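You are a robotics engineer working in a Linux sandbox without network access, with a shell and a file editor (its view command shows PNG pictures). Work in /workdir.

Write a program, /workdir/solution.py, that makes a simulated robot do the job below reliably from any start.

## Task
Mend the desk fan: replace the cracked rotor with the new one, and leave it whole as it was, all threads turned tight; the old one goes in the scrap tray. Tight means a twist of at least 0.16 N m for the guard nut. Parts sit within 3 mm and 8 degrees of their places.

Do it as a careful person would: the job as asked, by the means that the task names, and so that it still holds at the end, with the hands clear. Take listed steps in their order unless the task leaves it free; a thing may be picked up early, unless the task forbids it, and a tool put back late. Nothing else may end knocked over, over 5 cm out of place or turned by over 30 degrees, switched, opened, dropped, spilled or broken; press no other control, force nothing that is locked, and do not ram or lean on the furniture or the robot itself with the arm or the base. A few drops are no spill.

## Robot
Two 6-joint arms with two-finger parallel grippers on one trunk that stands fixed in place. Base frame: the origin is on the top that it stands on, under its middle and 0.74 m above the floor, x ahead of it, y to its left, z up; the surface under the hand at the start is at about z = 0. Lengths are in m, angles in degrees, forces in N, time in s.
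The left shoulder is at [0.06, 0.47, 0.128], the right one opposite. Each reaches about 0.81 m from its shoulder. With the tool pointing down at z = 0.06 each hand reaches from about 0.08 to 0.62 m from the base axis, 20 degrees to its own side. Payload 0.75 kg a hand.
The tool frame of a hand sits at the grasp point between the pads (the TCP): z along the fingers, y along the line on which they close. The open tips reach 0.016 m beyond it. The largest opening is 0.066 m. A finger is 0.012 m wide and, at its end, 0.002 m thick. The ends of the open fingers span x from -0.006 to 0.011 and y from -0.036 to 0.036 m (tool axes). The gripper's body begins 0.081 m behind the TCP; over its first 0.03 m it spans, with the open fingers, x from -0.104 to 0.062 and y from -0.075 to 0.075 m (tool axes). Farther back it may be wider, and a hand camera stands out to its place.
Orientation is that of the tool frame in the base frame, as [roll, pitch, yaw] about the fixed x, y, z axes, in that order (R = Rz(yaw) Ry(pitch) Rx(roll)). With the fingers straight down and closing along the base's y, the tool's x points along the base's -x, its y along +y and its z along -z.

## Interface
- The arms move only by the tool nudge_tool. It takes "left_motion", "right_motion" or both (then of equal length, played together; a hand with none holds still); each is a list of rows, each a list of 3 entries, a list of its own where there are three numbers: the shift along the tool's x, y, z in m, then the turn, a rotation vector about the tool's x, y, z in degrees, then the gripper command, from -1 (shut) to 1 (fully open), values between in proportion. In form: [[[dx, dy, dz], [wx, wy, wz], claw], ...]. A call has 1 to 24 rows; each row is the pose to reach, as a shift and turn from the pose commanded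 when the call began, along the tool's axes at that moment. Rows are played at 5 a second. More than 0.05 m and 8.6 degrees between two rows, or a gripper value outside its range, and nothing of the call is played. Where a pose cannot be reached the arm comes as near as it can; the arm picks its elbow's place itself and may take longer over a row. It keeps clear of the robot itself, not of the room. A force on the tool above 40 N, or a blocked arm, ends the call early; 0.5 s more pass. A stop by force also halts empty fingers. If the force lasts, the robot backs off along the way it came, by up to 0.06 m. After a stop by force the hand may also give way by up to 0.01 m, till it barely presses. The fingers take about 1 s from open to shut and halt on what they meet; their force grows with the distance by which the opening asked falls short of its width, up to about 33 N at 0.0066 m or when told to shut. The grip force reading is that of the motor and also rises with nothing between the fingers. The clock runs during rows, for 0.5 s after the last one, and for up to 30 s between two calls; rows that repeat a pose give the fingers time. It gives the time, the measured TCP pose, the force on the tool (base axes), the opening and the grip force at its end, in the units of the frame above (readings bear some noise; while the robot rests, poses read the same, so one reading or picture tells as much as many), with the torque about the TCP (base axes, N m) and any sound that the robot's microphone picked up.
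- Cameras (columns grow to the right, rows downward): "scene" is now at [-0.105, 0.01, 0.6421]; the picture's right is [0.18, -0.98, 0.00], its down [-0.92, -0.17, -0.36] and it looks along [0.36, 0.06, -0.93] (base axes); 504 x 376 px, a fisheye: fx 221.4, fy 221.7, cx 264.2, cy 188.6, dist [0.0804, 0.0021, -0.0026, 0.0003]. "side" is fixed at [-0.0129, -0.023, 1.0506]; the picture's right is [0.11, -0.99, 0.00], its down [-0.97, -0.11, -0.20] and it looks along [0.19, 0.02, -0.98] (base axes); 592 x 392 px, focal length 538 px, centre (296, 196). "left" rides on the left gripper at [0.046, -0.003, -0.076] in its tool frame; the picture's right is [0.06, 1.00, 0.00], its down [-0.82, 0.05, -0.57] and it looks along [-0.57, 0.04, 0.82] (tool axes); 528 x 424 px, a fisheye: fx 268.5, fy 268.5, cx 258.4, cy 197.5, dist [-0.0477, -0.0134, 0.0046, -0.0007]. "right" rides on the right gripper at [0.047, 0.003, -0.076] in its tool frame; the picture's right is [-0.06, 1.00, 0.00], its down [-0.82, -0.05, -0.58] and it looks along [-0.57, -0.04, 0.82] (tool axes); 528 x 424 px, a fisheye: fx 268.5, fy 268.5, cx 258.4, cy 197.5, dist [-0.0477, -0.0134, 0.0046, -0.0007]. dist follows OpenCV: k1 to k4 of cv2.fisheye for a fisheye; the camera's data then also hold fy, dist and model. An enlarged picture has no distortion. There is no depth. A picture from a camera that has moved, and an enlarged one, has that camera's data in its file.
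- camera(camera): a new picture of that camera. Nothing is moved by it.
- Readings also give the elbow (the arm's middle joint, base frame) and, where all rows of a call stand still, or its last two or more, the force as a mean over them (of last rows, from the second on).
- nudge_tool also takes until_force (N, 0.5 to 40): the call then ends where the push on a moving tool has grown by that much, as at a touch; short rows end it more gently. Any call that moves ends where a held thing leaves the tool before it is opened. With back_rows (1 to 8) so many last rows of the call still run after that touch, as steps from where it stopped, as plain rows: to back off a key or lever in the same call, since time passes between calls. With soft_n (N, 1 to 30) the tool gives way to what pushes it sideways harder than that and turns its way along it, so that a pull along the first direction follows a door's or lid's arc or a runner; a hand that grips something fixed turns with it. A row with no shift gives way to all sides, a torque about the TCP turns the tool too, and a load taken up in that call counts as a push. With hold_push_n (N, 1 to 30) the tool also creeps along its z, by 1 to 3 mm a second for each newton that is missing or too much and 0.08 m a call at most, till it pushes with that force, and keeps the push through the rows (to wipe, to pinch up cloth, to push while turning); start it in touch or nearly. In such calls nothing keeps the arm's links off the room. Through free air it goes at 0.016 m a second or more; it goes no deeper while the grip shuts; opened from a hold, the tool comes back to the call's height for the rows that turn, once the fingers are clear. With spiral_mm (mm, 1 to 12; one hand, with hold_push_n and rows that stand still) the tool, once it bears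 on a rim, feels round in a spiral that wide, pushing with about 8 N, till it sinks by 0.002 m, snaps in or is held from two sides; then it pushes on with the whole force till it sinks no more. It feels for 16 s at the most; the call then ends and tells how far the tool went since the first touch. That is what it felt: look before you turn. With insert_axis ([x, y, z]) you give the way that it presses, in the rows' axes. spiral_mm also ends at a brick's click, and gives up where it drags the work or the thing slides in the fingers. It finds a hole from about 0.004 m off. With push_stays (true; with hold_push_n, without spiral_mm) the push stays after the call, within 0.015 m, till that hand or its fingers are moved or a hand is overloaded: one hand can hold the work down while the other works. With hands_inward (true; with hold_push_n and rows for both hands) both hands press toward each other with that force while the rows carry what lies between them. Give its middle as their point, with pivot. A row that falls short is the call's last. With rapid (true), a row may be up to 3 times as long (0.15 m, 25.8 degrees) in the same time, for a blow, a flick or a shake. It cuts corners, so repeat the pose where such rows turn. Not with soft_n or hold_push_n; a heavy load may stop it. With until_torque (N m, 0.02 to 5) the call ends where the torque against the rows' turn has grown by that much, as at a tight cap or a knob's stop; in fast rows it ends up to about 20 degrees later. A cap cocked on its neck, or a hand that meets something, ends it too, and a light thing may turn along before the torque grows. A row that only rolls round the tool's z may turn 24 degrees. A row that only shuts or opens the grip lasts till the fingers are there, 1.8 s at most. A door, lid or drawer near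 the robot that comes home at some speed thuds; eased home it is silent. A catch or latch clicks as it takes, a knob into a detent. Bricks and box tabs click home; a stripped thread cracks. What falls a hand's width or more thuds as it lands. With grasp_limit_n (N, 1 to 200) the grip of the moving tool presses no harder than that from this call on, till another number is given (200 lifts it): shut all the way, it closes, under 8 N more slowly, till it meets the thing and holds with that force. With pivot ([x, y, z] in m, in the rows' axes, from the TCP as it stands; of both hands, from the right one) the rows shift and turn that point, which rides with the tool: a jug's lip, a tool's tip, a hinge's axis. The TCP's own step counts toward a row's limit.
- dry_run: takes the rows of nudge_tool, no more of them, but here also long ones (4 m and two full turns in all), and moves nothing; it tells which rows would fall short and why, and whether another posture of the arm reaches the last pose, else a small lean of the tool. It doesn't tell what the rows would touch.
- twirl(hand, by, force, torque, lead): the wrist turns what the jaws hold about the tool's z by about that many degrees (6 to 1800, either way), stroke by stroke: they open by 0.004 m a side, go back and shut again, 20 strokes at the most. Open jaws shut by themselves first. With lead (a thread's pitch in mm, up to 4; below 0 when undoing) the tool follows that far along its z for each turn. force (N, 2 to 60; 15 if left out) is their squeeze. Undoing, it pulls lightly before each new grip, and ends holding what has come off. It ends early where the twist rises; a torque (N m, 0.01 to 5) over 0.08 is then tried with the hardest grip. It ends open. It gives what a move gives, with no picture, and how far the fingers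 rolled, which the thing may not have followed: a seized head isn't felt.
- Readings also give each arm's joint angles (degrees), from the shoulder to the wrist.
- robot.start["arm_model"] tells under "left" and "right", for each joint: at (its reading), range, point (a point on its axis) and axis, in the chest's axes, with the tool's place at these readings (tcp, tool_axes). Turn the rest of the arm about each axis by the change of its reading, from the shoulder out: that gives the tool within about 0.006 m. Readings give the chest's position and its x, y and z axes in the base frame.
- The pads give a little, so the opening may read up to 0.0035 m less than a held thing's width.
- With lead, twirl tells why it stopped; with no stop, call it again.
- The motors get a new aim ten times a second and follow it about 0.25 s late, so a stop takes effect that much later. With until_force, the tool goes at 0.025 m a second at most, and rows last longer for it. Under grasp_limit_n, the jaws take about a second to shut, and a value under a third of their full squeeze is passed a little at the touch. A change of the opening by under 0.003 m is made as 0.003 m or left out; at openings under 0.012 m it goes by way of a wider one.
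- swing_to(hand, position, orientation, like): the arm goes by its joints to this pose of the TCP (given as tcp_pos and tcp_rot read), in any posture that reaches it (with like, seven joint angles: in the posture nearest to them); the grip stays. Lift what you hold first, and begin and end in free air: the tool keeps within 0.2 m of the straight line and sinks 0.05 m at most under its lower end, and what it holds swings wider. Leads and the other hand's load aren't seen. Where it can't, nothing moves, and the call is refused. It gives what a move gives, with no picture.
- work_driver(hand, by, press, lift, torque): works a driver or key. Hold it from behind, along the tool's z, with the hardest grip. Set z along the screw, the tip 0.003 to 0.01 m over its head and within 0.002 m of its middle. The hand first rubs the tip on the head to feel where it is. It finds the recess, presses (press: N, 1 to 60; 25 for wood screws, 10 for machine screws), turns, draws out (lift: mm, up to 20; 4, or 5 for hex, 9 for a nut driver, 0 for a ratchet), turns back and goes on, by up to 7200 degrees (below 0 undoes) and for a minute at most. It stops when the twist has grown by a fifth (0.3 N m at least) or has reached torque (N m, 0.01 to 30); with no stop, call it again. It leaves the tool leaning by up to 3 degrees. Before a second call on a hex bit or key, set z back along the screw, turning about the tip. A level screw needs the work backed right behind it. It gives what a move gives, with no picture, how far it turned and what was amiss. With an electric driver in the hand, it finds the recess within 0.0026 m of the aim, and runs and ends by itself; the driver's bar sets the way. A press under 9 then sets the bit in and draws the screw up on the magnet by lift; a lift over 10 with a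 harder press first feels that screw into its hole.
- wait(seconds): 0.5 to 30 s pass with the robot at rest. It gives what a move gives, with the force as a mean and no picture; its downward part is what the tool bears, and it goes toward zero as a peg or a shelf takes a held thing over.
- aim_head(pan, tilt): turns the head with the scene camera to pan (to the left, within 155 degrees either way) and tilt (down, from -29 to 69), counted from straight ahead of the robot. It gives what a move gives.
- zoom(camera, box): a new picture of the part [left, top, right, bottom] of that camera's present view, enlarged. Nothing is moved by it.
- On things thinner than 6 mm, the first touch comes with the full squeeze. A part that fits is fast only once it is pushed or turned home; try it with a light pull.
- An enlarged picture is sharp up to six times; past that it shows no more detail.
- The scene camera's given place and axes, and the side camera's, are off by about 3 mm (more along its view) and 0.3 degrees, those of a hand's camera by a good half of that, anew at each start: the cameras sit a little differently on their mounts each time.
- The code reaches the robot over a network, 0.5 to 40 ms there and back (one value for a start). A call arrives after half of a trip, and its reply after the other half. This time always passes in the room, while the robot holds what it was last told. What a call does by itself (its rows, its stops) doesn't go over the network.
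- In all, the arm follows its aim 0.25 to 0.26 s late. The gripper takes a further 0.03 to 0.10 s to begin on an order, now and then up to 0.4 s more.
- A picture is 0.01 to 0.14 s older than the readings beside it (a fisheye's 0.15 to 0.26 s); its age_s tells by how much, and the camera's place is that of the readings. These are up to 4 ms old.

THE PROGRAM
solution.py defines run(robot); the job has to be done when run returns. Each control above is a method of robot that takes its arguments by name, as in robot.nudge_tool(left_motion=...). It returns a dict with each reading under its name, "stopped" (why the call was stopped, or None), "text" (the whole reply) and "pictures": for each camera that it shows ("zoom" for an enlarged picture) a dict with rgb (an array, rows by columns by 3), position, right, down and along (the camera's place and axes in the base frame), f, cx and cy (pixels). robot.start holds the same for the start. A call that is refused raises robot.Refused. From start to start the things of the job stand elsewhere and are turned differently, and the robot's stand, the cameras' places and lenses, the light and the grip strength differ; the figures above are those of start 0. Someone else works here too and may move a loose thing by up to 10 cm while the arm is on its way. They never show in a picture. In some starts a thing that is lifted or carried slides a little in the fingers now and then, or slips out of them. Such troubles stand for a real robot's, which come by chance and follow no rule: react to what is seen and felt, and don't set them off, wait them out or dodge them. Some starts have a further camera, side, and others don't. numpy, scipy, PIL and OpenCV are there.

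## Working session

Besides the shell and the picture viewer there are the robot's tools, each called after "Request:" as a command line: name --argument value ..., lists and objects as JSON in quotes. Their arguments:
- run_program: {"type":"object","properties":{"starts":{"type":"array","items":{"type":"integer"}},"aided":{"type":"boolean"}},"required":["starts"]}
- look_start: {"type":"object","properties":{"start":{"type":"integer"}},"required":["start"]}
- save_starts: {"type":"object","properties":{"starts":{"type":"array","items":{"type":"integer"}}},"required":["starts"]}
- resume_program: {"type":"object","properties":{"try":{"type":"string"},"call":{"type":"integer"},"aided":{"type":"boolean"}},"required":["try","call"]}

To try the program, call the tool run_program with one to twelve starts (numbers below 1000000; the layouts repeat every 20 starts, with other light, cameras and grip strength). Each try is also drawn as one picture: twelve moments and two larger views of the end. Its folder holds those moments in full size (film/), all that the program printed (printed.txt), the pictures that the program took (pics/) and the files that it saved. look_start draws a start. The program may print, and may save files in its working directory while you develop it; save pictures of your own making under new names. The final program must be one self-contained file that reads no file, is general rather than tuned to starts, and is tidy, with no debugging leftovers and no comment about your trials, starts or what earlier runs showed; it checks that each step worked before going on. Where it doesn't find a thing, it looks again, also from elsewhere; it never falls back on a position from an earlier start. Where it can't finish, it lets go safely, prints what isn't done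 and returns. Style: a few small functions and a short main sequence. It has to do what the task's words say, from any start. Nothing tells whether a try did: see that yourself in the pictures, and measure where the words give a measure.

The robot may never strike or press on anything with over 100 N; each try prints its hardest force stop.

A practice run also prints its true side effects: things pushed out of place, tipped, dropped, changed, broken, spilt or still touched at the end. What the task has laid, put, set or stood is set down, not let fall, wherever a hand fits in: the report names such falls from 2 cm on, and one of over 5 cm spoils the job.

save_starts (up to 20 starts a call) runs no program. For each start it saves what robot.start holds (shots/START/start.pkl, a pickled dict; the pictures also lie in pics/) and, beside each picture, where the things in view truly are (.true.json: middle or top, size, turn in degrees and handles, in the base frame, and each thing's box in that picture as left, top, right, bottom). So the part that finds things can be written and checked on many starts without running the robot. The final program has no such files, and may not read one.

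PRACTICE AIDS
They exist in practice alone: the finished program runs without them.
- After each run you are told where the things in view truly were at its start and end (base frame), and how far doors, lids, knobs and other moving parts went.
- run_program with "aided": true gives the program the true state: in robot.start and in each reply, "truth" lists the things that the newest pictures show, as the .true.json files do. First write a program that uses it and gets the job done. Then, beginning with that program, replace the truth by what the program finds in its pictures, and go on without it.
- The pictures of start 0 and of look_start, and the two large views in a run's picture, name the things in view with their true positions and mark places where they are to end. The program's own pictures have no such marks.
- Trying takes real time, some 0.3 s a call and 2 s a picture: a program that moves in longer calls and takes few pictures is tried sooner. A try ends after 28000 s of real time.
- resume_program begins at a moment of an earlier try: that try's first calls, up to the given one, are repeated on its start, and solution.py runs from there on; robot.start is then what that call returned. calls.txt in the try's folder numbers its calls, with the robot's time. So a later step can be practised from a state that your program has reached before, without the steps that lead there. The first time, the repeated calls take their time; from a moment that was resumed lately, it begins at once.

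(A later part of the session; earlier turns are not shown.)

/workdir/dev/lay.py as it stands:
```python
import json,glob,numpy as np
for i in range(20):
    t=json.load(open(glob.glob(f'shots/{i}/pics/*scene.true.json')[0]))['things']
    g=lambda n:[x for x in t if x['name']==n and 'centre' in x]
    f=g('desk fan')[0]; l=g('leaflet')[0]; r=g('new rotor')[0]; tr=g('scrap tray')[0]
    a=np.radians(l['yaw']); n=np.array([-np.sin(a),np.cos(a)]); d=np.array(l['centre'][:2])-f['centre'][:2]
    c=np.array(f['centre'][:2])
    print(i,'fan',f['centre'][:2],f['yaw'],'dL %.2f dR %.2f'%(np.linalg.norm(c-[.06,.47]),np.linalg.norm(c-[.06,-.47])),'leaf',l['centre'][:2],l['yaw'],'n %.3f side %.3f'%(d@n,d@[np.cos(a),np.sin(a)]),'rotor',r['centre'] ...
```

View /workdir/start0/pics/000_scene.png

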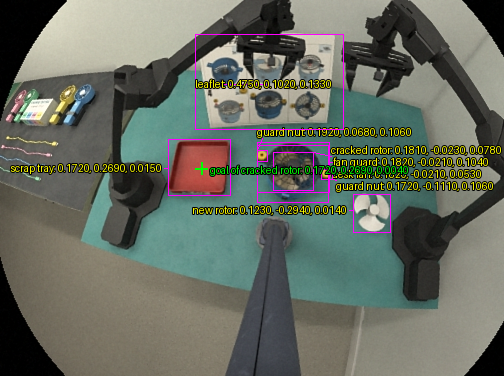

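View /workdir/start0/pics/000_left.png

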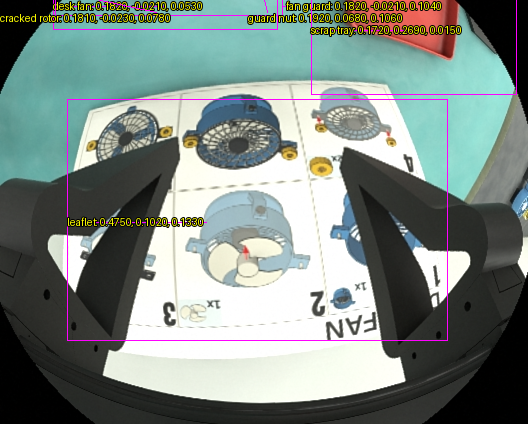

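```bash
cd /workdir && for r in 012 019 020 ; do echo "=========== $r"; awk '/^def run/,0' runs/${r}_start1/solution.py; done
```

```text
=========== 012
def run(robot):
    L, R = resumed(robot, 1)
    H = R; model = lambda eye: guard_edges(eye, ())
    v = H.look()
    t = truth(H.seen, 'desk fan')[0]
    fan0 = pose([*t['centre'][:2], 0.099], turn([0, 0, t['yaw']]))
    fan = locate(v, fan0, model)
    H.settle(over(H, fan, [0, 0, .03]))
    v = H.look(); fan = locate(v, fan, model)
    H.settle(over(H, fan, [0, 0, .019]))
    H.grip(0); tell(H, 'guard')
    H.look()
    H.go(up(H.aim, .04), step=.005); H.look(); show(H.seen, 'fan guard', 'desk fan')
    spot = pose([.42, -.2, .06], H.aim[:3,:3])
    H.go(up(spot, .1)); H.go(spot)
    H.go(up(spot, -.06), step=.004, until_force=6); tell(H, 'down')
    H.grip(.066); H.go(up(spot, .02)); H.look(); show(H.seen, 'fan guard'); H.go(up(spot, .12))
    H.go(over(H, fan, [0, 0, .06])); v = H.look()
    H.go(over(H, fan, [.09, 0, .04], -35)); v = H.look(); H.zoom(v, apply(fan, [.09, 0, 0]), 45); H.zoom(v, apply(fan, [0, 0, -.01]), 60)
    H.go(over(H, fan, [0, 0, .04]))
    H.grip(.045)
    H.settle(over(H, fan, [0, 0, -.002])); H.look()
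    H.grip(0); tell(H, 'rotor'); H.look()
    for i in range(4):
        H.go(up(H.aim, .005), step=.002); tell(H, 'pull'); show(robot.camera(camera='right'), 'cracked rotor', 'desk fan')
=========== 019
def run(robot):
    L, R = resumed(robot, 1)
    L0, R0 = L.at, R.at
    print(yielding(L, UP) * K6, yielding(R, UP) * K6)
    for i in range(16):
        keep = np.array([0, 0, 0, 1, 1, 1]) * .5
        fl, fr = min(34, 3 * i), min(24, 6 + 5 * i)
        dl = L.force - [0, 0, -fl]; dr = R.force - [0, 0, fr]
        dl[0] *= .2; dr[0] *= .2
        TL = moved(L.aim, offset(L0, L.at) * keep + .7 * yielding(L, dl))
        TR = moved(R.aim, offset(R0, R.at) * keep + .5 * yielding(R, dr))
        r = both(L, R, TL, TR)
        s = robot.camera(camera='left')
        print(i, (offset(L.at, L0) * K6).round(1), L.force, L.opening, '|', (offset(R.at, R0) * K6).round(1), R.force, R.opening, r.get('sound'), [(t['centre'][2], t['tilt']) for t in truth(s, 'cracked rotor') + truth(s, 'desk fan')])
        if r['stopped'] or L.at[2, 3] - L0[2, 3] > .015: break
    R.look()
=========== 020
def run(robot):
    L, R = resumed(robot, 1)
    L.go(up(L.aim, .03))
    v = L.look()
    R.go(up(R.aim, .01)); R.grip(.016); R.go(up(R.aim, .03)); 
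    L.go(pose([.26, .326, .15], hand_down(-40, -10)))
    L.go(pose([.26, .326, .06], hand_down(-40, -0)))
    L.go(pose([.26, .326, .01], hand_down(-40, -0)), step=.004, until_force=6); tell(L, 'tray')
    L.look(); show(L.seen, 'cracked rotor'); L.grip(.05); L.go(up(L.aim, .06)); L.look(); show(L.seen, 'cracked rotor')
    R.grip(.066)
    fan0 = pose([.297, -.011, 0.099], turn([0, 0, -125]))
    R.go(over(R, fan0, [0, 0, .06]))
    v = R.look()
    R.zoom(v, fan0[:3, 3] - [0, 0, .03], 44)
    R.go(over(R, fan0, [0, 0, .0]))
    v = R.look()
    R.zoom(v, fan0[:3, 3] - [0, 0, .03], 44)
    R.go(up(R.aim, .06))
    new = pose([.252, -.238, .027])
    R.go(over(R, new, [0, 0, .13]))
    R.go(over(R, new, [0, 0, .06]))
    v = R.look()
    R.go(over(R, new, [0, 0, .02]))
    v = R.look()
    R.zoom(v, new[:3, 3], 70)
```

```bash
cd /workdir && for r in 024 025 027 028 029 ; do echo "=========== $r"; awk '/^def both/,0' runs/${r}_start1/solution.py | tail -n +12; done
```

```text
=========== 024
def run(robot):
    import pickle
    L, R = resumed(robot, 1, sync=True)
    fan = pose([.307, -.003, .099], turn([0, 0, -109]))
    R.go(up(R.aim, .1)); base = over(R, fan, [0, 0, .06]); R.go(base, hold=2)
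    J = R.jacobian(); at0 = R.at; out = []
    for j, size, n in ((1, .25, 10), (2, .1, 10), (4, .15, 8), (0, .06, 8), (3, .15, 8)):
        c = np.zeros(6); seq = []
        for s in [1] * n + [-1] * (2 * n) + [1] * n:
            c[j] += s * size
            R.play([moved(base, J @ c)])
            q = np.linalg.solve(J, offset(R.at, base)); seq.append((c[j], q[j])); out.append((j, c.copy(), q))
        print(j, ' '.join(f'{a:.2f}:{b:.2f}' for a, b in seq))
    pickle.dump(out, open('hyst.pkl', 'wb'))
=========== 025
def run(robot):
    global V; V = 1
    L, R = resumed(robot, 1, run='023')
    fan = pose([.307, -.003, .099], turn([0, 0, -106]))
    held = np.array([[-0.7471, -0.6645, 0.0178, -0.0029], [-0.6646, 0.7472, -0.0025, 0.0004], [-0.0117, -0.0137, -0.9998, 0.0315], [0, 0, 0, 1]])
    held[:3, :3] = Rotation.from_matrix(held[:3, :3]).as_matrix()
    def see():
        nonlocal fan, held
        v = R.look()
        part = track(v, R.at @ held, rotor_edges, .003, tag='held'); held = inv(R.at) @ part
        fan = track(v, fan, behind(housing_edges, inv(fan) @ part @ pose([0, 0, .008]), .066), tag='fan')
        print('rel', (offset(inv(fan) @ part, np.eye(4)) * K6).round(1), R.force, R.reply.get('sound'), [(t['centre'], t['tilt']) for t in truth(R.seen, 'new rotor') + truth(R.seen, 'desk fan')])
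    see()
    base = R.aim
    print((R.yielding(-UP) * K6).round(2), (offset(R.aim, R.at) * K6).round(1))
    for f in (5, 10, 15, 20, 25, 15, 0, -5, -10, -15, -5):
        R.go(moved(base, R.yielding(-UP * f)), step=.005, hold=1); tell(R, f); see()
=========== 027
def yaw_of(T): return np.degrees(np.arctan2(T[1, 0], T[0, 0]))
def run(robot):
    global V; V = 1
    L, R = resumed(robot, 1, run='026')
    fan = pose([.3065, -.0052, .0986], Rotation.from_matrix([[-0.2679, 0.9633, 0.0185], [-0.9634, -0.2677, -0.0128], [-0.0074, -0.0212, 0.9997]]).as_matrix())
    held = pose([-.0007,.0005,.0159],Rotation.from_matrix([[.0098,-.9999,.003],[-.9999,-.0098,-.0081],[.0081,-.0029,-1]]).as_matrix())
    R.go(up(R.aim, .04), hold=1)
    held = inv(R.at) @ track(R.look(), R.at @ held, bare_guard, .003, tag='held')
    def see():
        v = R.look()
        part = track(v, R.at @ held, bare_guard, .003, tag='held')
        print('rel', (offset(inv(fan) @ part, np.eye(4)) * K6).round(1), R.force); show(R.seen, 'desk fan', 'fan guard')
    R.settle(up(fan, .017) @ inv(held), .0005); see()
    for i in range(6):
        R.go(moved(R.aim, np.r_[0, 0, -.005, 0, 0, 0]), hold=1); see()
    R.grip(.06); R.go(up(R.aim, .05), hold=1)
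    fan = track(R.look(), fan, bare_guard, tag='on'); show(R.seen, 'desk fan', 'fan guard')
    nut = pose([.145, -.129, 0])
    R.go(up(R.aim, .06)); R.go(over(R, nut, [0, 0, .2])); R.go(over(R, nut, [0, 0, .08]))
    for z in (.06, .035, .02):
        R.settle(over(R, nut, [0, 0, z]))
        v = R.look(); nut = track(v, nut, nut_edges, .015 if z > .05 else .003, spread=(.01,) * 3 + (.1,) * 3, tag='nut')
    R.settle(over(R, nut, [0, 0, .02]), .0005)
    R.grip(0); tell(R, 'grip'); R.go(up(R.aim, .06), hold=1)
    v = R.look(); held = inv(R.at) @ track(v, R.at @ pose([0, 0, .02], turn([180, 0, 0])), nut_edges, .003, spread=(.01,) * 3 + (.1,) * 3, tag='held'); print(held)
    R.zoom(v, apply(R.at, [0, 0, .01]), 60)
    R.go(up(R.aim, .12)); R.go(over(R, fan, [.09, 0, .09]))
    R.settle(over(R, fan, [.09, 0, .035])); v = R.look(); track(v, fan, bare_guard, tag='on')
=========== 028
def yaw_of(T): return np.degrees(np.arctan2(T[1, 0], T[0, 0]))
def run(robot):
    global V; V = 1
    L, R = resumed(robot, 1, run='027')
    fan = pose([.3015, -.0024, .099], Rotation.from_matrix([[-0.2679, 0.9633, 0.0185], [-0.9634, -0.2677, -0.0128], [-0.0074, -0.0212, 0.9997]]).as_matrix())
    held = pose([-.0007, .0005, .0202], turn([180, 0, 0]))
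    stud = fan @ pose([.09, 0, 0])
    def tab(eye):
        e = bare_guard(eye + [.09, 0, 0]); e[:, 0] -= .09
        return e
    def at(z): return stud @ pose([0, 0, z], hand_down(180) @ held[:3, :3]) @ inv(held)
    def see(spread=(.004,) * 3 + (1,) * 3):
        nonlocal held, stud
        v = R.look()
        nut = track(v, R.at @ held, nut_edges, .002, spread=(.002,) * 3 + (.1,) * 3, tag='held'); held = inv(R.at) @ nut
        stud = track(v, stud, behind(tab, inv(stud) @ nut @ pose([0, 0, .01]), .017), .004, spread=spread, tag='stud')
        print('rel', (offset(inv(stud) @ nut, np.eye(4)) * K6).round(1), R.force, R.reply['right_wrist_torque'], [(t['centre'], t['yaw'], t['tilt']) for t in truth(R.seen, 'guard nut') + truth(R.seen, 'desk fan')])
    for z in (.07, .04, .014):
        R.settle(at(z), .0007); see()
    R.settle(at(.012), .0005); see()
    for i in range(3):
        R.go(moved(R.aim, R.yielding(-UP * 2)), hold=1); see()
    for i in range(2):
        R.roll(70, rate=10); tell(R, 'roll')
    R.go(R.aim); see()
=========== 029
def run(robot):
    global V; V = 1
    L, R = resumed(robot, 1, run='028')
    def st(tag):
        r = R.look() and R.seen
        print(tag, R.at[:3, 3], R.force, R.reply['right_wrist_torque'], R.opening, R.joints[6], [(t['centre'], t['yaw'], t['tilt']) for t in truth(r, 'guard nut')[1:] + truth(r, 'desk fan')], [l for l in R.reply['text'].split('\n') if 'heard' in l or 'stop' in l])
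    R.roll(35, rate=10)
    R.go(moved(R.aim, R.yielding(UP * 4)), hold=1); st('unload')
    for i in range(8):
        R.grip(.038); R.roll(-280, rate=22); R.grip(0)
        start = R.aim
        ok = R.roll(280, .0008, rate=12, until_torque=.14); st(i)
        if not ok: break
```

```bash
cd /workdir && for r in 010 011 018 021 022 023 026; do echo "=========== $r"; tac runs/${r}_start1/solution.py | awk '{print} /^def run/{exit}' | tac; done; cat runs/019_start1/printed.txt | cut -c1-260
```

```text
=========== 010
def run(robot):
    L, R = resumed(robot, 1)
    H = L
    def say(tag):
        s = robot.camera(camera='left')
        print(tag, H.reply['time_s'], H.at[2,3].round(4), H.joints[6], H.opening, H.reply[H.side+'_wrist_torque'][2], [(t['centre'], t['yaw'], t['tilt']) for t in truth(s, 'guard nut') + truth(s, 'desk fan') if np.linalg.norm(t['centre']-H.at[:3,3])<.12], H.reply.get('sound'))
    say('start')
    for i in range(5):
        H.grip(0); say('shut')
        H.roll(-180, -0.0005); say('turned')
        H.grip(0.036)
        H.roll(180); say('back')
=========== 011
def run(robot):
    L, R = Hand(robot, 'left'), Hand(robot, 'right')
    t = truth(robot.start, 'desk fan')[0]
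    fan0 = pose([*t['centre'][:2], 0.099], turn([0, 0, t['yaw']]))
    L.go(pose([.3, .3, .25], hand_down(0)))
    for H, s, nuts in ((R, 1, (-1, 1)), (L, -1, (-1,))):
        model = lambda eye: guard_edges(eye, nuts)
        H.go(over(H, fan0, [.09*s, 0, .05]))
        fan = locate(H.look(), fan0, model)
        H.settle(over(H, fan, [.09*s, 0, .04]))
        fan = locate(H.look(), fan, model)
        H.grip(.04)
        H.settle(over(H, fan, [.09*s, 0, .02]))
        v = H.look(); fan = locate(v, fan, model)
        H.settle(over(H, fan, [.09*s, 0, .02]))
        H.roll(100)
        for i in range(10):
            H.grip(0)
            H.roll(-200, -0.00055)
            H.grip(0.038)
            H.roll(200 if i < 9 else 250)
        H.grip(0); H.roll(-200, -.0006); H.roll(-100, -.003); 
        H.go(up(H.aim, .03), step=.005); H.roll(150)
        v = H.look(); show(H.seen, 'guard nut', 'desk fan')
        spot = pose([.14, -.13*s, .06], H.aim[:3,:3])
        H.go(up(spot, .1)); H.go(spot)
        H.go(up(spot, -.06), step=.004, until_force=6)
        H.grip(.05); H.go(spot); H.go(up(spot, .15))
        H.go(pose([.3, -.3*s, .25], hand_down(0)))
    H = R; model = lambda eye: guard_edges(eye, ())
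    H.grip(.066)
    H.go(over(H, fan0, [0, 0, .06]))
    v = H.look(); fan = locate(v, fan0, model)
    H.zoom(v, apply(fan, [.09, 0, 0]), 40)
    H.settle(over(H, fan, [0, 0, .019]))
    v = H.look(); fan = locate(v, fan, model)
    H.settle(over(H, fan, [0, 0, .019]))
    H.grip(0); tell(H, 'guard')
    H.look()
    H.go(up(H.aim, .04), step=.005); H.look(); show(H.seen, 'fan guard', 'desk fan')
    spot = pose([.42, -.2, .06], H.aim[:3,:3])
    H.go(up(spot, .1)); H.go(spot)
    H.go(up(spot, -.06), step=.004, until_force=6); tell(H, 'down')
    H.grip(.066); H.go(up(spot, .02)); H.look(); show(H.seen, 'fan guard'); H.go(up(spot, .12))
    H.go(over(H, fan0, [0, 0, .06])); v = H.look()
    H.go(over(H, fan0, [.09, 0, .04], -30)); v = H.look(); H.zoom(v, apply(fan0, [.09, 0, 0]), 45); H.zoom(v, apply(fan0, [0, 0, -.01]), 60)
    H.go(over(H, fan0, [0, 0, .06]))
=========== 018
def run(robot):
    L, R = resumed(robot, 1)
    L0, R0 = L.at, R.at
    print(yielding(L, UP) * K6, yielding(R, UP) * K6)
    for i in range(16):
        keep = np.array([0, 0, 0, 1, 1, 1]) * .5
        fl, fr = min(33, 3 * i), min(33, 6 + 5 * i)
        dl = L.force - [0, 0, -fl]; dr = R.force - [0, 0, fr]
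        dl[0] *= .2; dr[0] *= .2
        TL = moved(L.aim, offset(L0, L.at) * keep + .7 * yielding(L, dl))
        TR = moved(R.aim, offset(R0, R.at) * keep + .7 * yielding(R, dr))
        r = both(L, R, TL, TR)
        s = robot.camera(camera='left')
        print(i, (offset(L.at, L0) * K6).round(1), L.force, L.opening, '|', (offset(R.at, R0) * K6).round(1), R.force, R.opening, r.get('sound'), [(t['centre'][2], t['tilt']) for t in truth(s, 'cracked rotor') + truth(s, 'desk fan')])
        if r['stopped'] or L.at[2, 3] - L0[2, 3] > .015: break
    R.look()
=========== 021
def run(robot):
    L, R = resumed(robot, 1)
    R.go(up(R.aim, .04))
    new = pose([.252, -.238, .027])
    h = heading(R, new[:3, 3])
    for yaw, lean, z, back in ((0, 0, .05, -.02), (0, -25, .035, -.02), (0, 20, .06, 0), (60, 0, .04, -.02), (-60, 0, .04, -.02), (120, 0, .04, -.02), (-120, 0, .04, -.02), (0, 0, .1, -.02)):
        T = pose(new[:3, 3] + [0, 0, z], hand_down(h + yaw, lean)) @ pose([back, 0, 0])
        R.go(T, hold=2); R.look()
    R.go(over(R, new, [0, 0, .04]))
=========== 022
def run(robot):
    L, R = resumed(robot, 1)
    R.go(up(R.aim, .12), hold=1)
    fan = pose([.307, -.012, .099], turn([0, 0, -125]))
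    R.go(over(R, fan, [0, 0, .06]), hold=1)
    fan = track(R.look(), fan, housing_edges, .026, tag='fan')
    new = pose([.252, -.238, 0])
    R.go(over(R, new, [0, 0, .16])); R.go(over(R, new, [0, 0, .09]), hold=1)
    new = track(R.look(), new, rotor_edges, .026, range(0, 120, 10), tag='rotor')
    R.grip(.05)
    R.settle(over(R, new, [0, 0, .05]))
    new = track(R.look(), new, rotor_edges, tag='rotor')
    R.settle(over(R, new, [0, 0, .017 + .016]))
    R.grip(0); tell(R, 'rotor')
    R.go(up(R.aim, .03), hold=1)
    held = inv(new) @ R.at
    v = R.look(); held = inv(R.at) @ track(v, R.at @ inv(over(R, new, [0, 0, .033])) @ new, rotor_edges, tag='held'); print(held)
    def seat(z):
        T = over(R, fan, [0, 0, 0]) @ held
        yaw = Rotation.from_matrix((inv(fan) @ T)[:3, :3]).as_rotvec(degrees=True)[2]
        return fan @ pose([0, 0, z], turn([0, 0, yaw])) @ inv(held)
    R.go(up(R.aim, .10)); R.go(seat(.035)); R.go(seat(.01))
    for z in (.004, -.012, -.012, -.012):
        R.settle(seat(z), .0005)
        v = R.look()
        part = track(v, R.at @ held, rotor_edges, .003, tag='held'); held = inv(R.at) @ part
        fan = track(v, fan, behind(housing_edges, inv(fan) @ part @ pose([0, 0, .008]), .066), tag='fan')
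        print('rel', (offset(inv(fan) @ part, np.eye(4)) * K6).round(1)); show(R.seen, 'new rotor', 'desk fan')
=========== 023
def run(robot):
    global V; V = 1
    L, R = resumed(robot, 1, sync=True)
    R.go(R.aim, hold=1)
    fan = pose([.307, -.003, .099], turn([0, 0, -109]))
    held = np.array([[-0.7471, -0.6645, 0.0178, -0.0029], [-0.6646, 0.7472, -0.0025, 0.0004], [-0.0117, -0.0137, -0.9998, 0.0315], [0, 0, 0, 1]])
    held[:3, :3] = Rotation.from_matrix(held[:3, :3]).as_matrix()
    def seat(z):
        T = over(R, fan, [0, 0, 0]) @ held
        yaw = Rotation.from_matrix((inv(fan) @ T)[:3, :3]).as_rotvec(degrees=True)[2]
        return fan @ pose([0, 0, z], turn([0, 0, yaw])) @ inv(held)
    def see():
        nonlocal fan, held
        v = R.look()
        part = track(v, R.at @ held, rotor_edges, .003, tag='held'); held = inv(R.at) @ part
        fan = track(v, fan, behind(housing_edges, inv(fan) @ part @ pose([0, 0, .008]), .066), tag='fan')
        print('rel', (offset(inv(fan) @ part, np.eye(4)) * K6).round(1), R.force, R.reply.get('sound'), [(t['centre'], t['tilt']) for t in truth(R.seen, 'new rotor') + truth(R.seen, 'desk fan')])
    R.go(up(R.aim, .1)); R.go(seat(.035)); R.go(seat(.01))
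    for z in (.004, -.011, -.011):
        R.settle(seat(z), .0005); see()
    for z in (-.016, -.021, -.026, -.031, -.035):
        R.step(seat(z)); see()
=========== 026
def run(robot):
    global V; V = 1
    L, R = resumed(robot, 1, run='025')
    fan = pose([.307, -.003, .099], turn([0, 0, -106]))
    R.go(moved(R.aim, R.yielding(UP * 10)), step=.005); tell(R, 'unload'); print(R.reply.keys())
    R.grip(.06); R.go(up(R.aim, .1))
    grasp = pose([0, 0, .019], hand_down(90))
    R.go(up(fan @ grasp, .07)); R.go(up(fan @ grasp, .03), hold=1)
    fan = track(R.look(), fan, housing_edges, tag='fan'); print(fan)
    guard = pose([.424, -.198, .004], turn([0, 0, -115]))
    R.go(up(R.aim, .06)); R.go(up(guard @ grasp, .17)); R.go(up(guard @ grasp, .05), hold=1)
    v = R.look(); guard = track(v, guard, bare_guard, .02, yaws=(-8, 0, 8), tag='guard')
    R.zoom(v, apply(guard, [.09, 0, 0]), 44)
    R.go(up(guard @ grasp, .02), hold=1); R.settle(up(guard @ grasp, .015))
    guard = track(R.look(), guard, bare_guard, tag='guard')
    R.settle(guard @ grasp); R.grip(0); tell(R, 'grip')
    R.go(up(R.aim, .06), hold=1)
    held = inv(R.at) @ track(R.look(), R.at @ inv(grasp), bare_guard, tag='held'); print(held)
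    R.go(up(R.aim, .14)); R.go(up(fan, .07) @ inv(held))
    for z in (.04, .025, .016):
        R.go(up(fan, z + .006) @ inv(held), hold=1); R.settle(up(fan, z) @ inv(held))
        v = R.look()
        part = track(v, R.at @ held, bare_guard, .003, tag='held')
        f2 = track(v, fan, housing_edges, .003, tag='fan')
        print('rel', (offset(inv(fan) @ part, np.eye(4)) * K6).round(1), (offset(inv(f2) @ part, np.eye(4)) * K6).round(1)); show(R.seen, 'desk fan', 'fan guard')
[ 0.1978 -0.5817  2.4505 -0.2965 -0.1235  0.0261] [ 0.3627  0.6336  2.2125  0.2876 -0.1127 -0.0557]
0 [ 0.   0.1  0.1  0.   0.1 -0. ] [-6.7  3.1 -0.4] 0.0324 | [0.  0.  0.  0.1 0.1 0.1] [ 0.3 -0.5 -0.3] 0.004 None [(0.078, 0), (0.053, 0)]
1 [-0.2  0.4  0.1  0.2  0.1 -0.1] [  5.1 -13.6   6.2] 0.0324 | [-0.2  0.2 -0.1  0.1  0.1  0.2] [-1.2 -5.4  9. ] 0.004 None [(0.078, 0), (0.053, 0)]
2 [-0.2 -0.8  0.5 -0.1 -0.3 -0.5] [ 3.3  2.7 -4.9] 0.0324 | [-0.2  0.1 -0.1 -0.1  0.3 -0.1] [-2.6 -1.  13.8] 0.004 None [(0.078, 0), (0.053, 0)]
3 [-0.3 -1.   0.6 -0.1 -0.3 -0.6] [ -8.7  13.5 -16.5] 0.0324 | [-0.2  0.1 -0.2 -0.1  0.4 -0.1] [-2.8 -2.1 18. ] 0.004 None [(0.078, 0), (0.053, 0)]
4 [-0.1  0.2  0.8  0.2  0.1 -0. ] [ -7.5   1.6 -13.3] 0.0324 | [-0.3  0.2 -0.3 -0.3 -0.1  0. ] [-2.8 -7.1 23. ] 0.004 None [(0.078, 0), (0.053, 0)]
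5 [-0.3  0.7  0.8  0.4  0.1  0.1] [ -2.6  -2.1 -12.4] 0.0324 | [-0.1  0.1 -0.4 -0.2 -0.2  0.6] [-0.3 -3.  28. ] 0.004 None [(0.078, 0), (0.053, 0)]
6 [-0.5  0.6  1.   0.4  0.1  0.1] [ -4.2   5.  -16.5] 0.0324 | [-0.4  0.1 -0.4 -0.2 -0.2  0.6] [ 0.4  5.3 24.8] 0.004 None [(0.078, 1), (0.053, 1)]
7 [-0.7  0.6  1.4  0.4  0.1 -0.1] [ -7.3   2.8 -21.8] 0.0324 | [-0.9  0.  -0.5 -0.2 -0.   0.3] [ 4.2  7.  24.5] 0.004 None [(0.078, 1), (0.054, 1)]
8 [-0.9  0.5  1.6  0.3 -0.  -0.3] [  7.3 -17.  -12.9] 0.0324 | [-1.1  0.1 -0.5 -0.1 -0.   0.1] [ 2.6 -0.5 22.3] 0.004 None [(0.079, 1), (0.054, 1)]
9 [  4.3 -12.8  39.6  -5.6  -2.5  -0.4] [ -2.8  11.2 -14.3] 0.0324 | [ 0.8  0.2 -0.6 -0.   0.1 -0.4] [ 0.7 -2.2 24.8] 0.004 None [(0.116, 3), (0.053, 0)]
```

View /workdir/runs/019_start1/film.png

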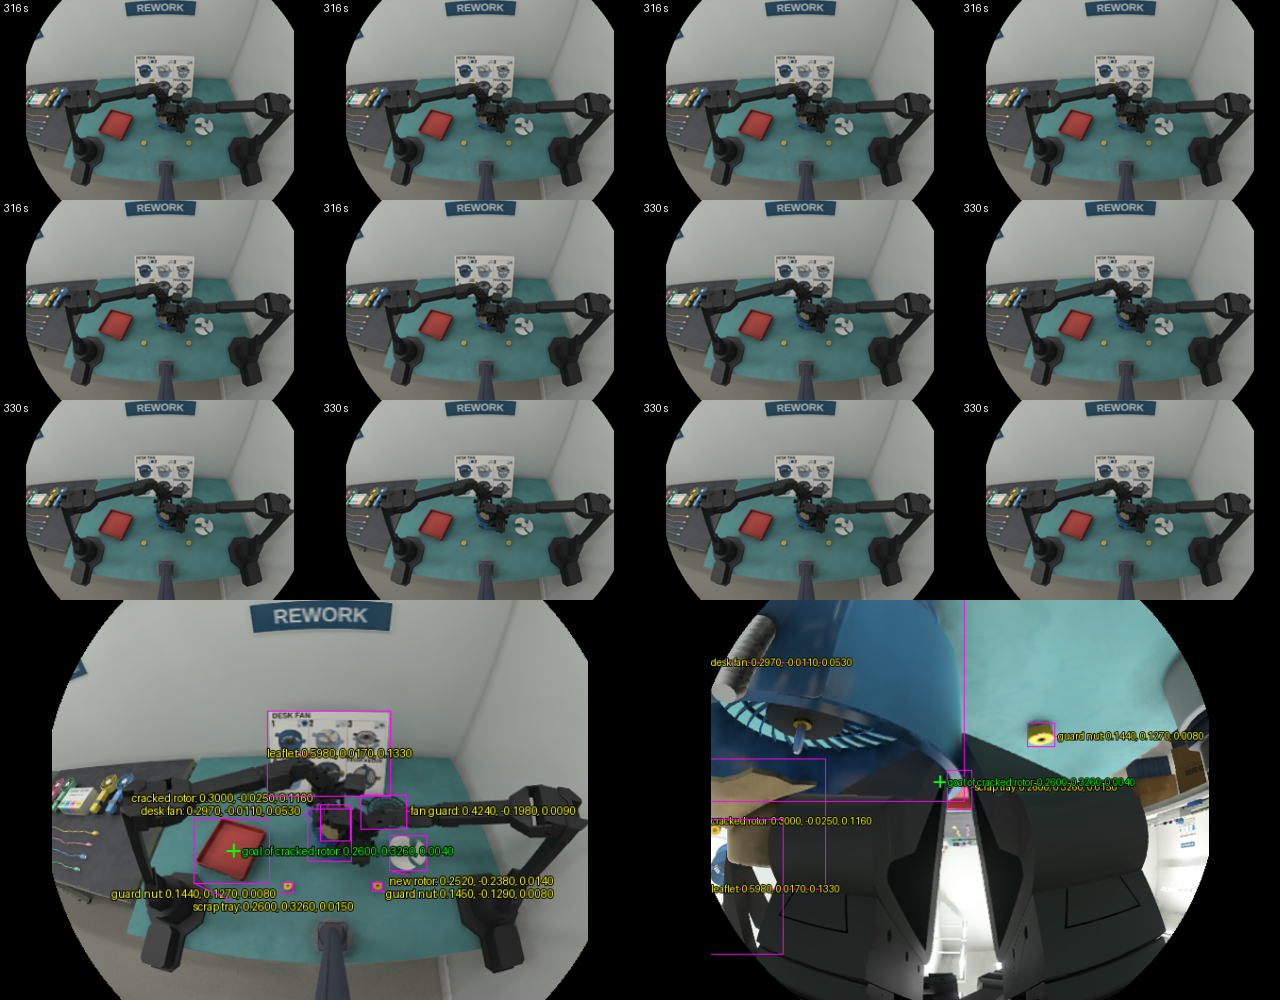

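```bash
cd /workdir && for r in 015 016 017; do echo "=========== $r"; tac runs/${r}_start1/solution.py | awk '{print} /^def run/{exit}' | tac; done; head -c 2500 runs/017_start1/printed.txt; python3 dev/lay.py
```

```text
=========== 015
def run(robot):
    L, R = resumed(robot, 1)
    R.go(up(R.aim, .03))
    v = R.look()
    t = truth(R.seen, 'desk fan')[0]
    print(t)
    fan0 = pose([*t['centre'][:2], 0.099], turn([0, 0, t['yaw']]))
    robot.aim_head(pan=0, tilt=40)
    s = View(robot.camera(camera='scene')['pictures']['scene'])
    for p, h in (([.596, .13, .2], 26), ([.596, .02, .2], 26), (fan0[:3, 3] - [0, 0, .04], 45)):
        u, v = s.pixels(np.array(p))
        robot.zoom(camera='scene', box=[int(u-h), int(v-h), int(u+h), int(v+h)])
    for lean, r, z in ((-45, .15, .0), (-60, .14, -.03)):
        R.go(fan0 @ pose([r, 0, z], hand_down(180, lean)))
        v = R.look(); tell(R, 'look')
        R.zoom(v, fan0[:3, 3] - [0, 0, .05], 110)
    R.go(up(R.aim, .1))
    L.go(over(L, fan0, [0, 0, .05], -10))
    v = L.look(); L.zoom(v, fan0[:3, 3] - [0, 0, .03], 90)
=========== 016
def run(robot):
    L, R = resumed(robot, 1)
    R.go(up(R.aim, .05))
    v = R.look()
    t = truth(R.seen, 'desk fan')[0]
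    fan0 = pose([*t['centre'][:2], 0.099], turn([0, 0, t['yaw']]))
    a = 180 - t['yaw']
    hold = lambda fan, back: fan @ pose(rotation=turn([0, 0, a])) @ pose([.0735, 0, -.004 - .016 + back], hand_down(-90, -40)) @ pose([0, 0, -.016])
    R.go(hold(fan0, .06)); R.grip(.045)
    fan = locate(R.look(), fan0, housing_edges)
    R.settle(hold(fan, .03))
    fan = locate(R.look(), fan, housing_edges)
    R.grip(.016)
    R.settle(hold(fan, .0))
    R.look(); R.grip(0); tell(R, 'hold'); R.look()
    robot.aim_head(pan=0, tilt=50)
    pull = lambda fan, z: fan @ pose(rotation=turn([0, 0, a])) @ pose([0, 0, z], hand_down(90, -20)) @ pose([0, 0, -.016])
    L.go(pull(fan0, .05)); L.grip(.05); tell(L, 'above')
    fan = locate(L.look(), fan0, housing_edges)
    L.settle(pull(fan, .01))
    fan = locate(L.look(), fan, housing_edges)
    L.settle(pull(fan, -.020))
    L.grip(0); tell(L, 'rotor'); L.look()
    s = View(robot.camera(camera='scene')['pictures']['scene']); u, v = s.pixels(fan0[:3, 3] + [0, 0, .07])
    robot.zoom(camera='scene', box=[int(u-80), int(v-80), int(u+80), int(v+80)])
    robot.camera(camera='side')
    R.take(L.reply)
    L0, R0 = L.at, R.at
    for i in range(14):
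        keep = np.array([1, 1, 0, 1, 1, 1]) * .7
        TL = moved(L.aim, offset(L0, L.at) * keep + [0, 0, .006 * (L.force[2] > -33), 0, 0, 0])
        TR = moved(R.aim, offset(R0, R.at) * keep - [0, 0, .008 * (R.force[2] < 30), 0, 0, 0])
        r = both(L, R, TL, TR)
        s = robot.camera(camera='left')
        k = [1000, 1000, 1000, 1, 1, 1]
        print(i, (offset(L.at, L0) * k).round(1), L.force, L.opening, '|', (offset(R.at, R0) * k).round(1), R.force, R.opening, r.get('sound'), [(t['centre'][2], t['tilt']) for t in truth(s, 'cracked rotor') + truth(s, 'desk fan')])
        if r['stopped'] or L.at[2, 3] - L0[2, 3] > .015: break
    R.look()
=========== 017
def run(robot):
    L, R = resumed(robot, 1)
    rng = np.random.default_rng(0)
    for H in (R, L):
        H.take(robot.wait(seconds=.5)); H.aim = base = H.at
        X, Y = [], []
        for i in range(22):
            J = H.jacobian()
            dq = rng.uniform(-1, 1, 6) * [1, 1.5, 1.2, 3, 3, 3]
            H.play([moved(base, J @ dq)] * 3)
            J = H.jacobian()
            w = np.r_[H.force, H.reply[H.side + '_wrist_torque']]
            tau = np.vstack([np.degrees(J[:3]), J[3:]]).T @ w
            X.append(np.linalg.solve(J, offset(H.aim, H.at))); Y.append(tau)
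        H.play([base] * 3)
        X, Y = np.array(X), np.array(Y)
        np.savez(H.side + '.npz', X=X, Y=Y)
        for j in range(6):
            p = np.polyfit(X[:, j], Y[:, j], 1)
            print(H.side, j, 'Nm/rad', round(np.degrees(p[0]), 1), 'off', round(p[1], 2), 'res', np.std(np.polyval(p, X[:, j]) - Y[:, j]).round(3), 'range', X[:, j].min().round(2), X[:, j].max().round(2))
right 0 Nm/rad -146.1 off -0.07 res 0.852 range -1.0 1.49
right 1 Nm/rad -204.6 off 1.12 res 2.365 range -1.19 1.31
right 2 Nm/rad -371.9 off 3.52 res 2.245 range -0.98 1.63
right 3 Nm/rad -29.1 off -0.14 res 0.595 range -1.81 1.37
right 4 Nm/rad -107.0 off -0.35 res 1.592 range -1.7 1.37
right 5 Nm/rad -9.2 off 0.08 res 0.206 range -2.31 2.42
left 0 Nm/rad -146.7 off 0.85 res 0.693 range -0.68 1.33
left 1 Nm/rad -182.4 off -6.75 res 2.914 range -1.31 1.23
left 2 Nm/rad -320.8 off -3.23 res 3.644 range -1.4 1.57
left 3 Nm/rad -62.5 off 0.7 res 0.232 range -1.11 1.64
left 4 Nm/rad -125.6 off -0.11 res 2.446 range -1.79 1.84
left 5 Nm/rad -14.9 off 0.1 res 0.089 range -1.67 2.58
0 fan [0.182, -0.021] -96.0 dL 0.51 dR 0.47 leaf [0.475, 0.102] -76.0 n 0.314 side -0.048 rotor [0.123, -0.294] d 0.28 sh 0.19 tray [0.172, 0.269] -82.0 d 0.29
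1 fan [0.292, 0.001] -127.0 dL 0.52 dR 0.53 leaf [0.596, 0.017] -92.0 n 0.303 side -0.027 rotor [0.252, -0.238] d 0.24 sh 0.30 tray [0.26, 0.326] -105.0 d 0.33
2 fan [0.278, -0.084] -112.0 dL 0.60 dR 0.44 leaf [0.529, -0.003] -91.0 n 0.250 side -0.085 rotor [0.443, -0.346] d 0.31 sh 0.40 tray [0.21, 0.25] -99.0 d 0.34
3 fan [0.201, -0.033] -74.0 dL 0.52 dR 0.46 leaf [0.51, 0.028] -97.0 n 0.299 side -0.098 rotor [0.147, -0.27] d 0.24 sh 0.22 tray [0.199, 0.239] -123.0 d 0.27
4 fan [0.343, -0.041] -76.0 dL 0.58 dR 0.51 leaf [0.587, -0.12] -93.0 n 0.248 side 0.066 rotor [0.203, -0.321] d 0.31 sh 0.21 tray [0.194, 0.219] -109.0 d 0.30
5 fan [0.368, -0.021] -95.0 dL 0.58 dR 0.54 leaf [0.606, -0.013] -94.0 n 0.237 side -0.025 rotor [0.352, -0.235] d 0.21 sh 0.37 tray [0.219, 0.24] -83.0 d 0.30
6 fan [0.274, -0.044] -140.0 dL 0.56 dR 0.48 leaf [0.553, 0.049] -87.0 n 0.283 side -0.078 rotor [0.306, -0.29] d 0.25 sh 0.30 tray [0.237, 0.246] -123.0 d 0.29
7 fan [0.301, -0.021] -90.0 dL 0.55 dR 0.51 leaf [0.511, -0.151] -88.0 n 0.205 side 0.137 rotor [0.3, -0.237] d 0.22 sh 0.33 tray [0.286, 0.254] -111.0 d 0.28
8 fan [0.206, 0.027] -97.0 dL 0.47 dR 0.52 leaf [0.524, -0.015] -96.0 n 0.321 side 0.009 rotor [0.168, -0.251] d 0.28 sh 0.24 tray [0.265, 0.325] -94.0 d 0.30
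9 fan [0.308, -0.007] -62.0 dL 0.54 dR 0.53 leaf [0.586, 0.089] -96.0 n 0.266 side -0.125 rotor [0.284, -0.256] d 0.25 sh 0.31 tray [0.227, 0.279] -98.0 d 0.30
10 fan [0.324, 0.072] -89.0 dL 0.48 dR 0.60 leaf [0.554, 0.089] -87.0 n 0.231 side -0.005 rotor [0.262, -0.215] d 0.29 sh 0.33 tray [0.272, 0.305] -85.0 d 0.24
11 fan [0.236, -0.013] -46.0 dL 0.51 dR 0.49 leaf [0.535, 0.104] -97.0 n 0.283 side -0.153 rotor [0.419, -0.299] d 0.34 sh 0.40 tray [0.163, 0.232] -88.0 d 0.26
12 fan [0.282, -0.047] -74.0 dL 0.56 dR 0.48 leaf [0.52, 0.004] -91.0 n 0.237 side -0.055 rotor [0.276, -0.275] d 0.23 sh 0.29 tray [0.193, 0.225] -80.0 d 0.29
13 fan [0.315, -0.054] -105.0 dL 0.58 dR 0.49 leaf [0.562, -0.047] -90.0 n 0.247 side -0.007 rotor [0.146, -0.257] d 0.26 sh 0.23 tray [0.29, 0.213] -99.0 d 0.27
14 fan [0.367, 0.022] -110.0 dL 0.54 dR 0.58 leaf [0.622, 0.042] -90.0 n 0.255 side -0.020 rotor [0.346, -0.275] d 0.30 sh 0.35 tray [0.347, 0.262] -91.0 d 0.24
15 fan [0.303, -0.092] -102.0 dL 0.61 dR 0.45 leaf [0.572, -0.091] -82.0 n 0.267 side 0.036 rotor [0.198, -0.312] d 0.24 sh 0.21 tray [0.211, 0.193] -122.0 d 0.30
16 fan [0.345, 0.054] -59.0 dL 0.50 dR 0.60 leaf [0.614, 0.083] -87.0 n 0.270 side -0.015 rotor [0.367, -0.19] d 0.24 sh 0.42 tray [0.32, 0.318] -80.0 d 0.27
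17 fan [0.318, -0.048] -87.0 dL 0.58 dR 0.49 leaf [0.563, -0.071] -88.0 n 0.244 side 0.032 rotor [0.217, -0.305] d 0.28 sh 0.23 tray [0.162, 0.221] -120.0 d 0.31
18 fan [0.28, -0.03] -104.0 dL 0.55 dR 0.49 leaf [0.546, -0.013] -87.0 n 0.267 side -0.003 rotor [0.323, -0.251] d 0.23 sh 0.34 tray [0.148, 0.232] -117.0 d 0.29
19 fan [0.203, -0.065] -51.0 dL 0.55 dR 0.43 leaf [0.6, -0.002] -90.0 n 0.397 side -0.063 rotor [0.396, -0.297] d 0.30 sh 0.38 tray [0.279, 0.252] -107.0 d 0.33
```

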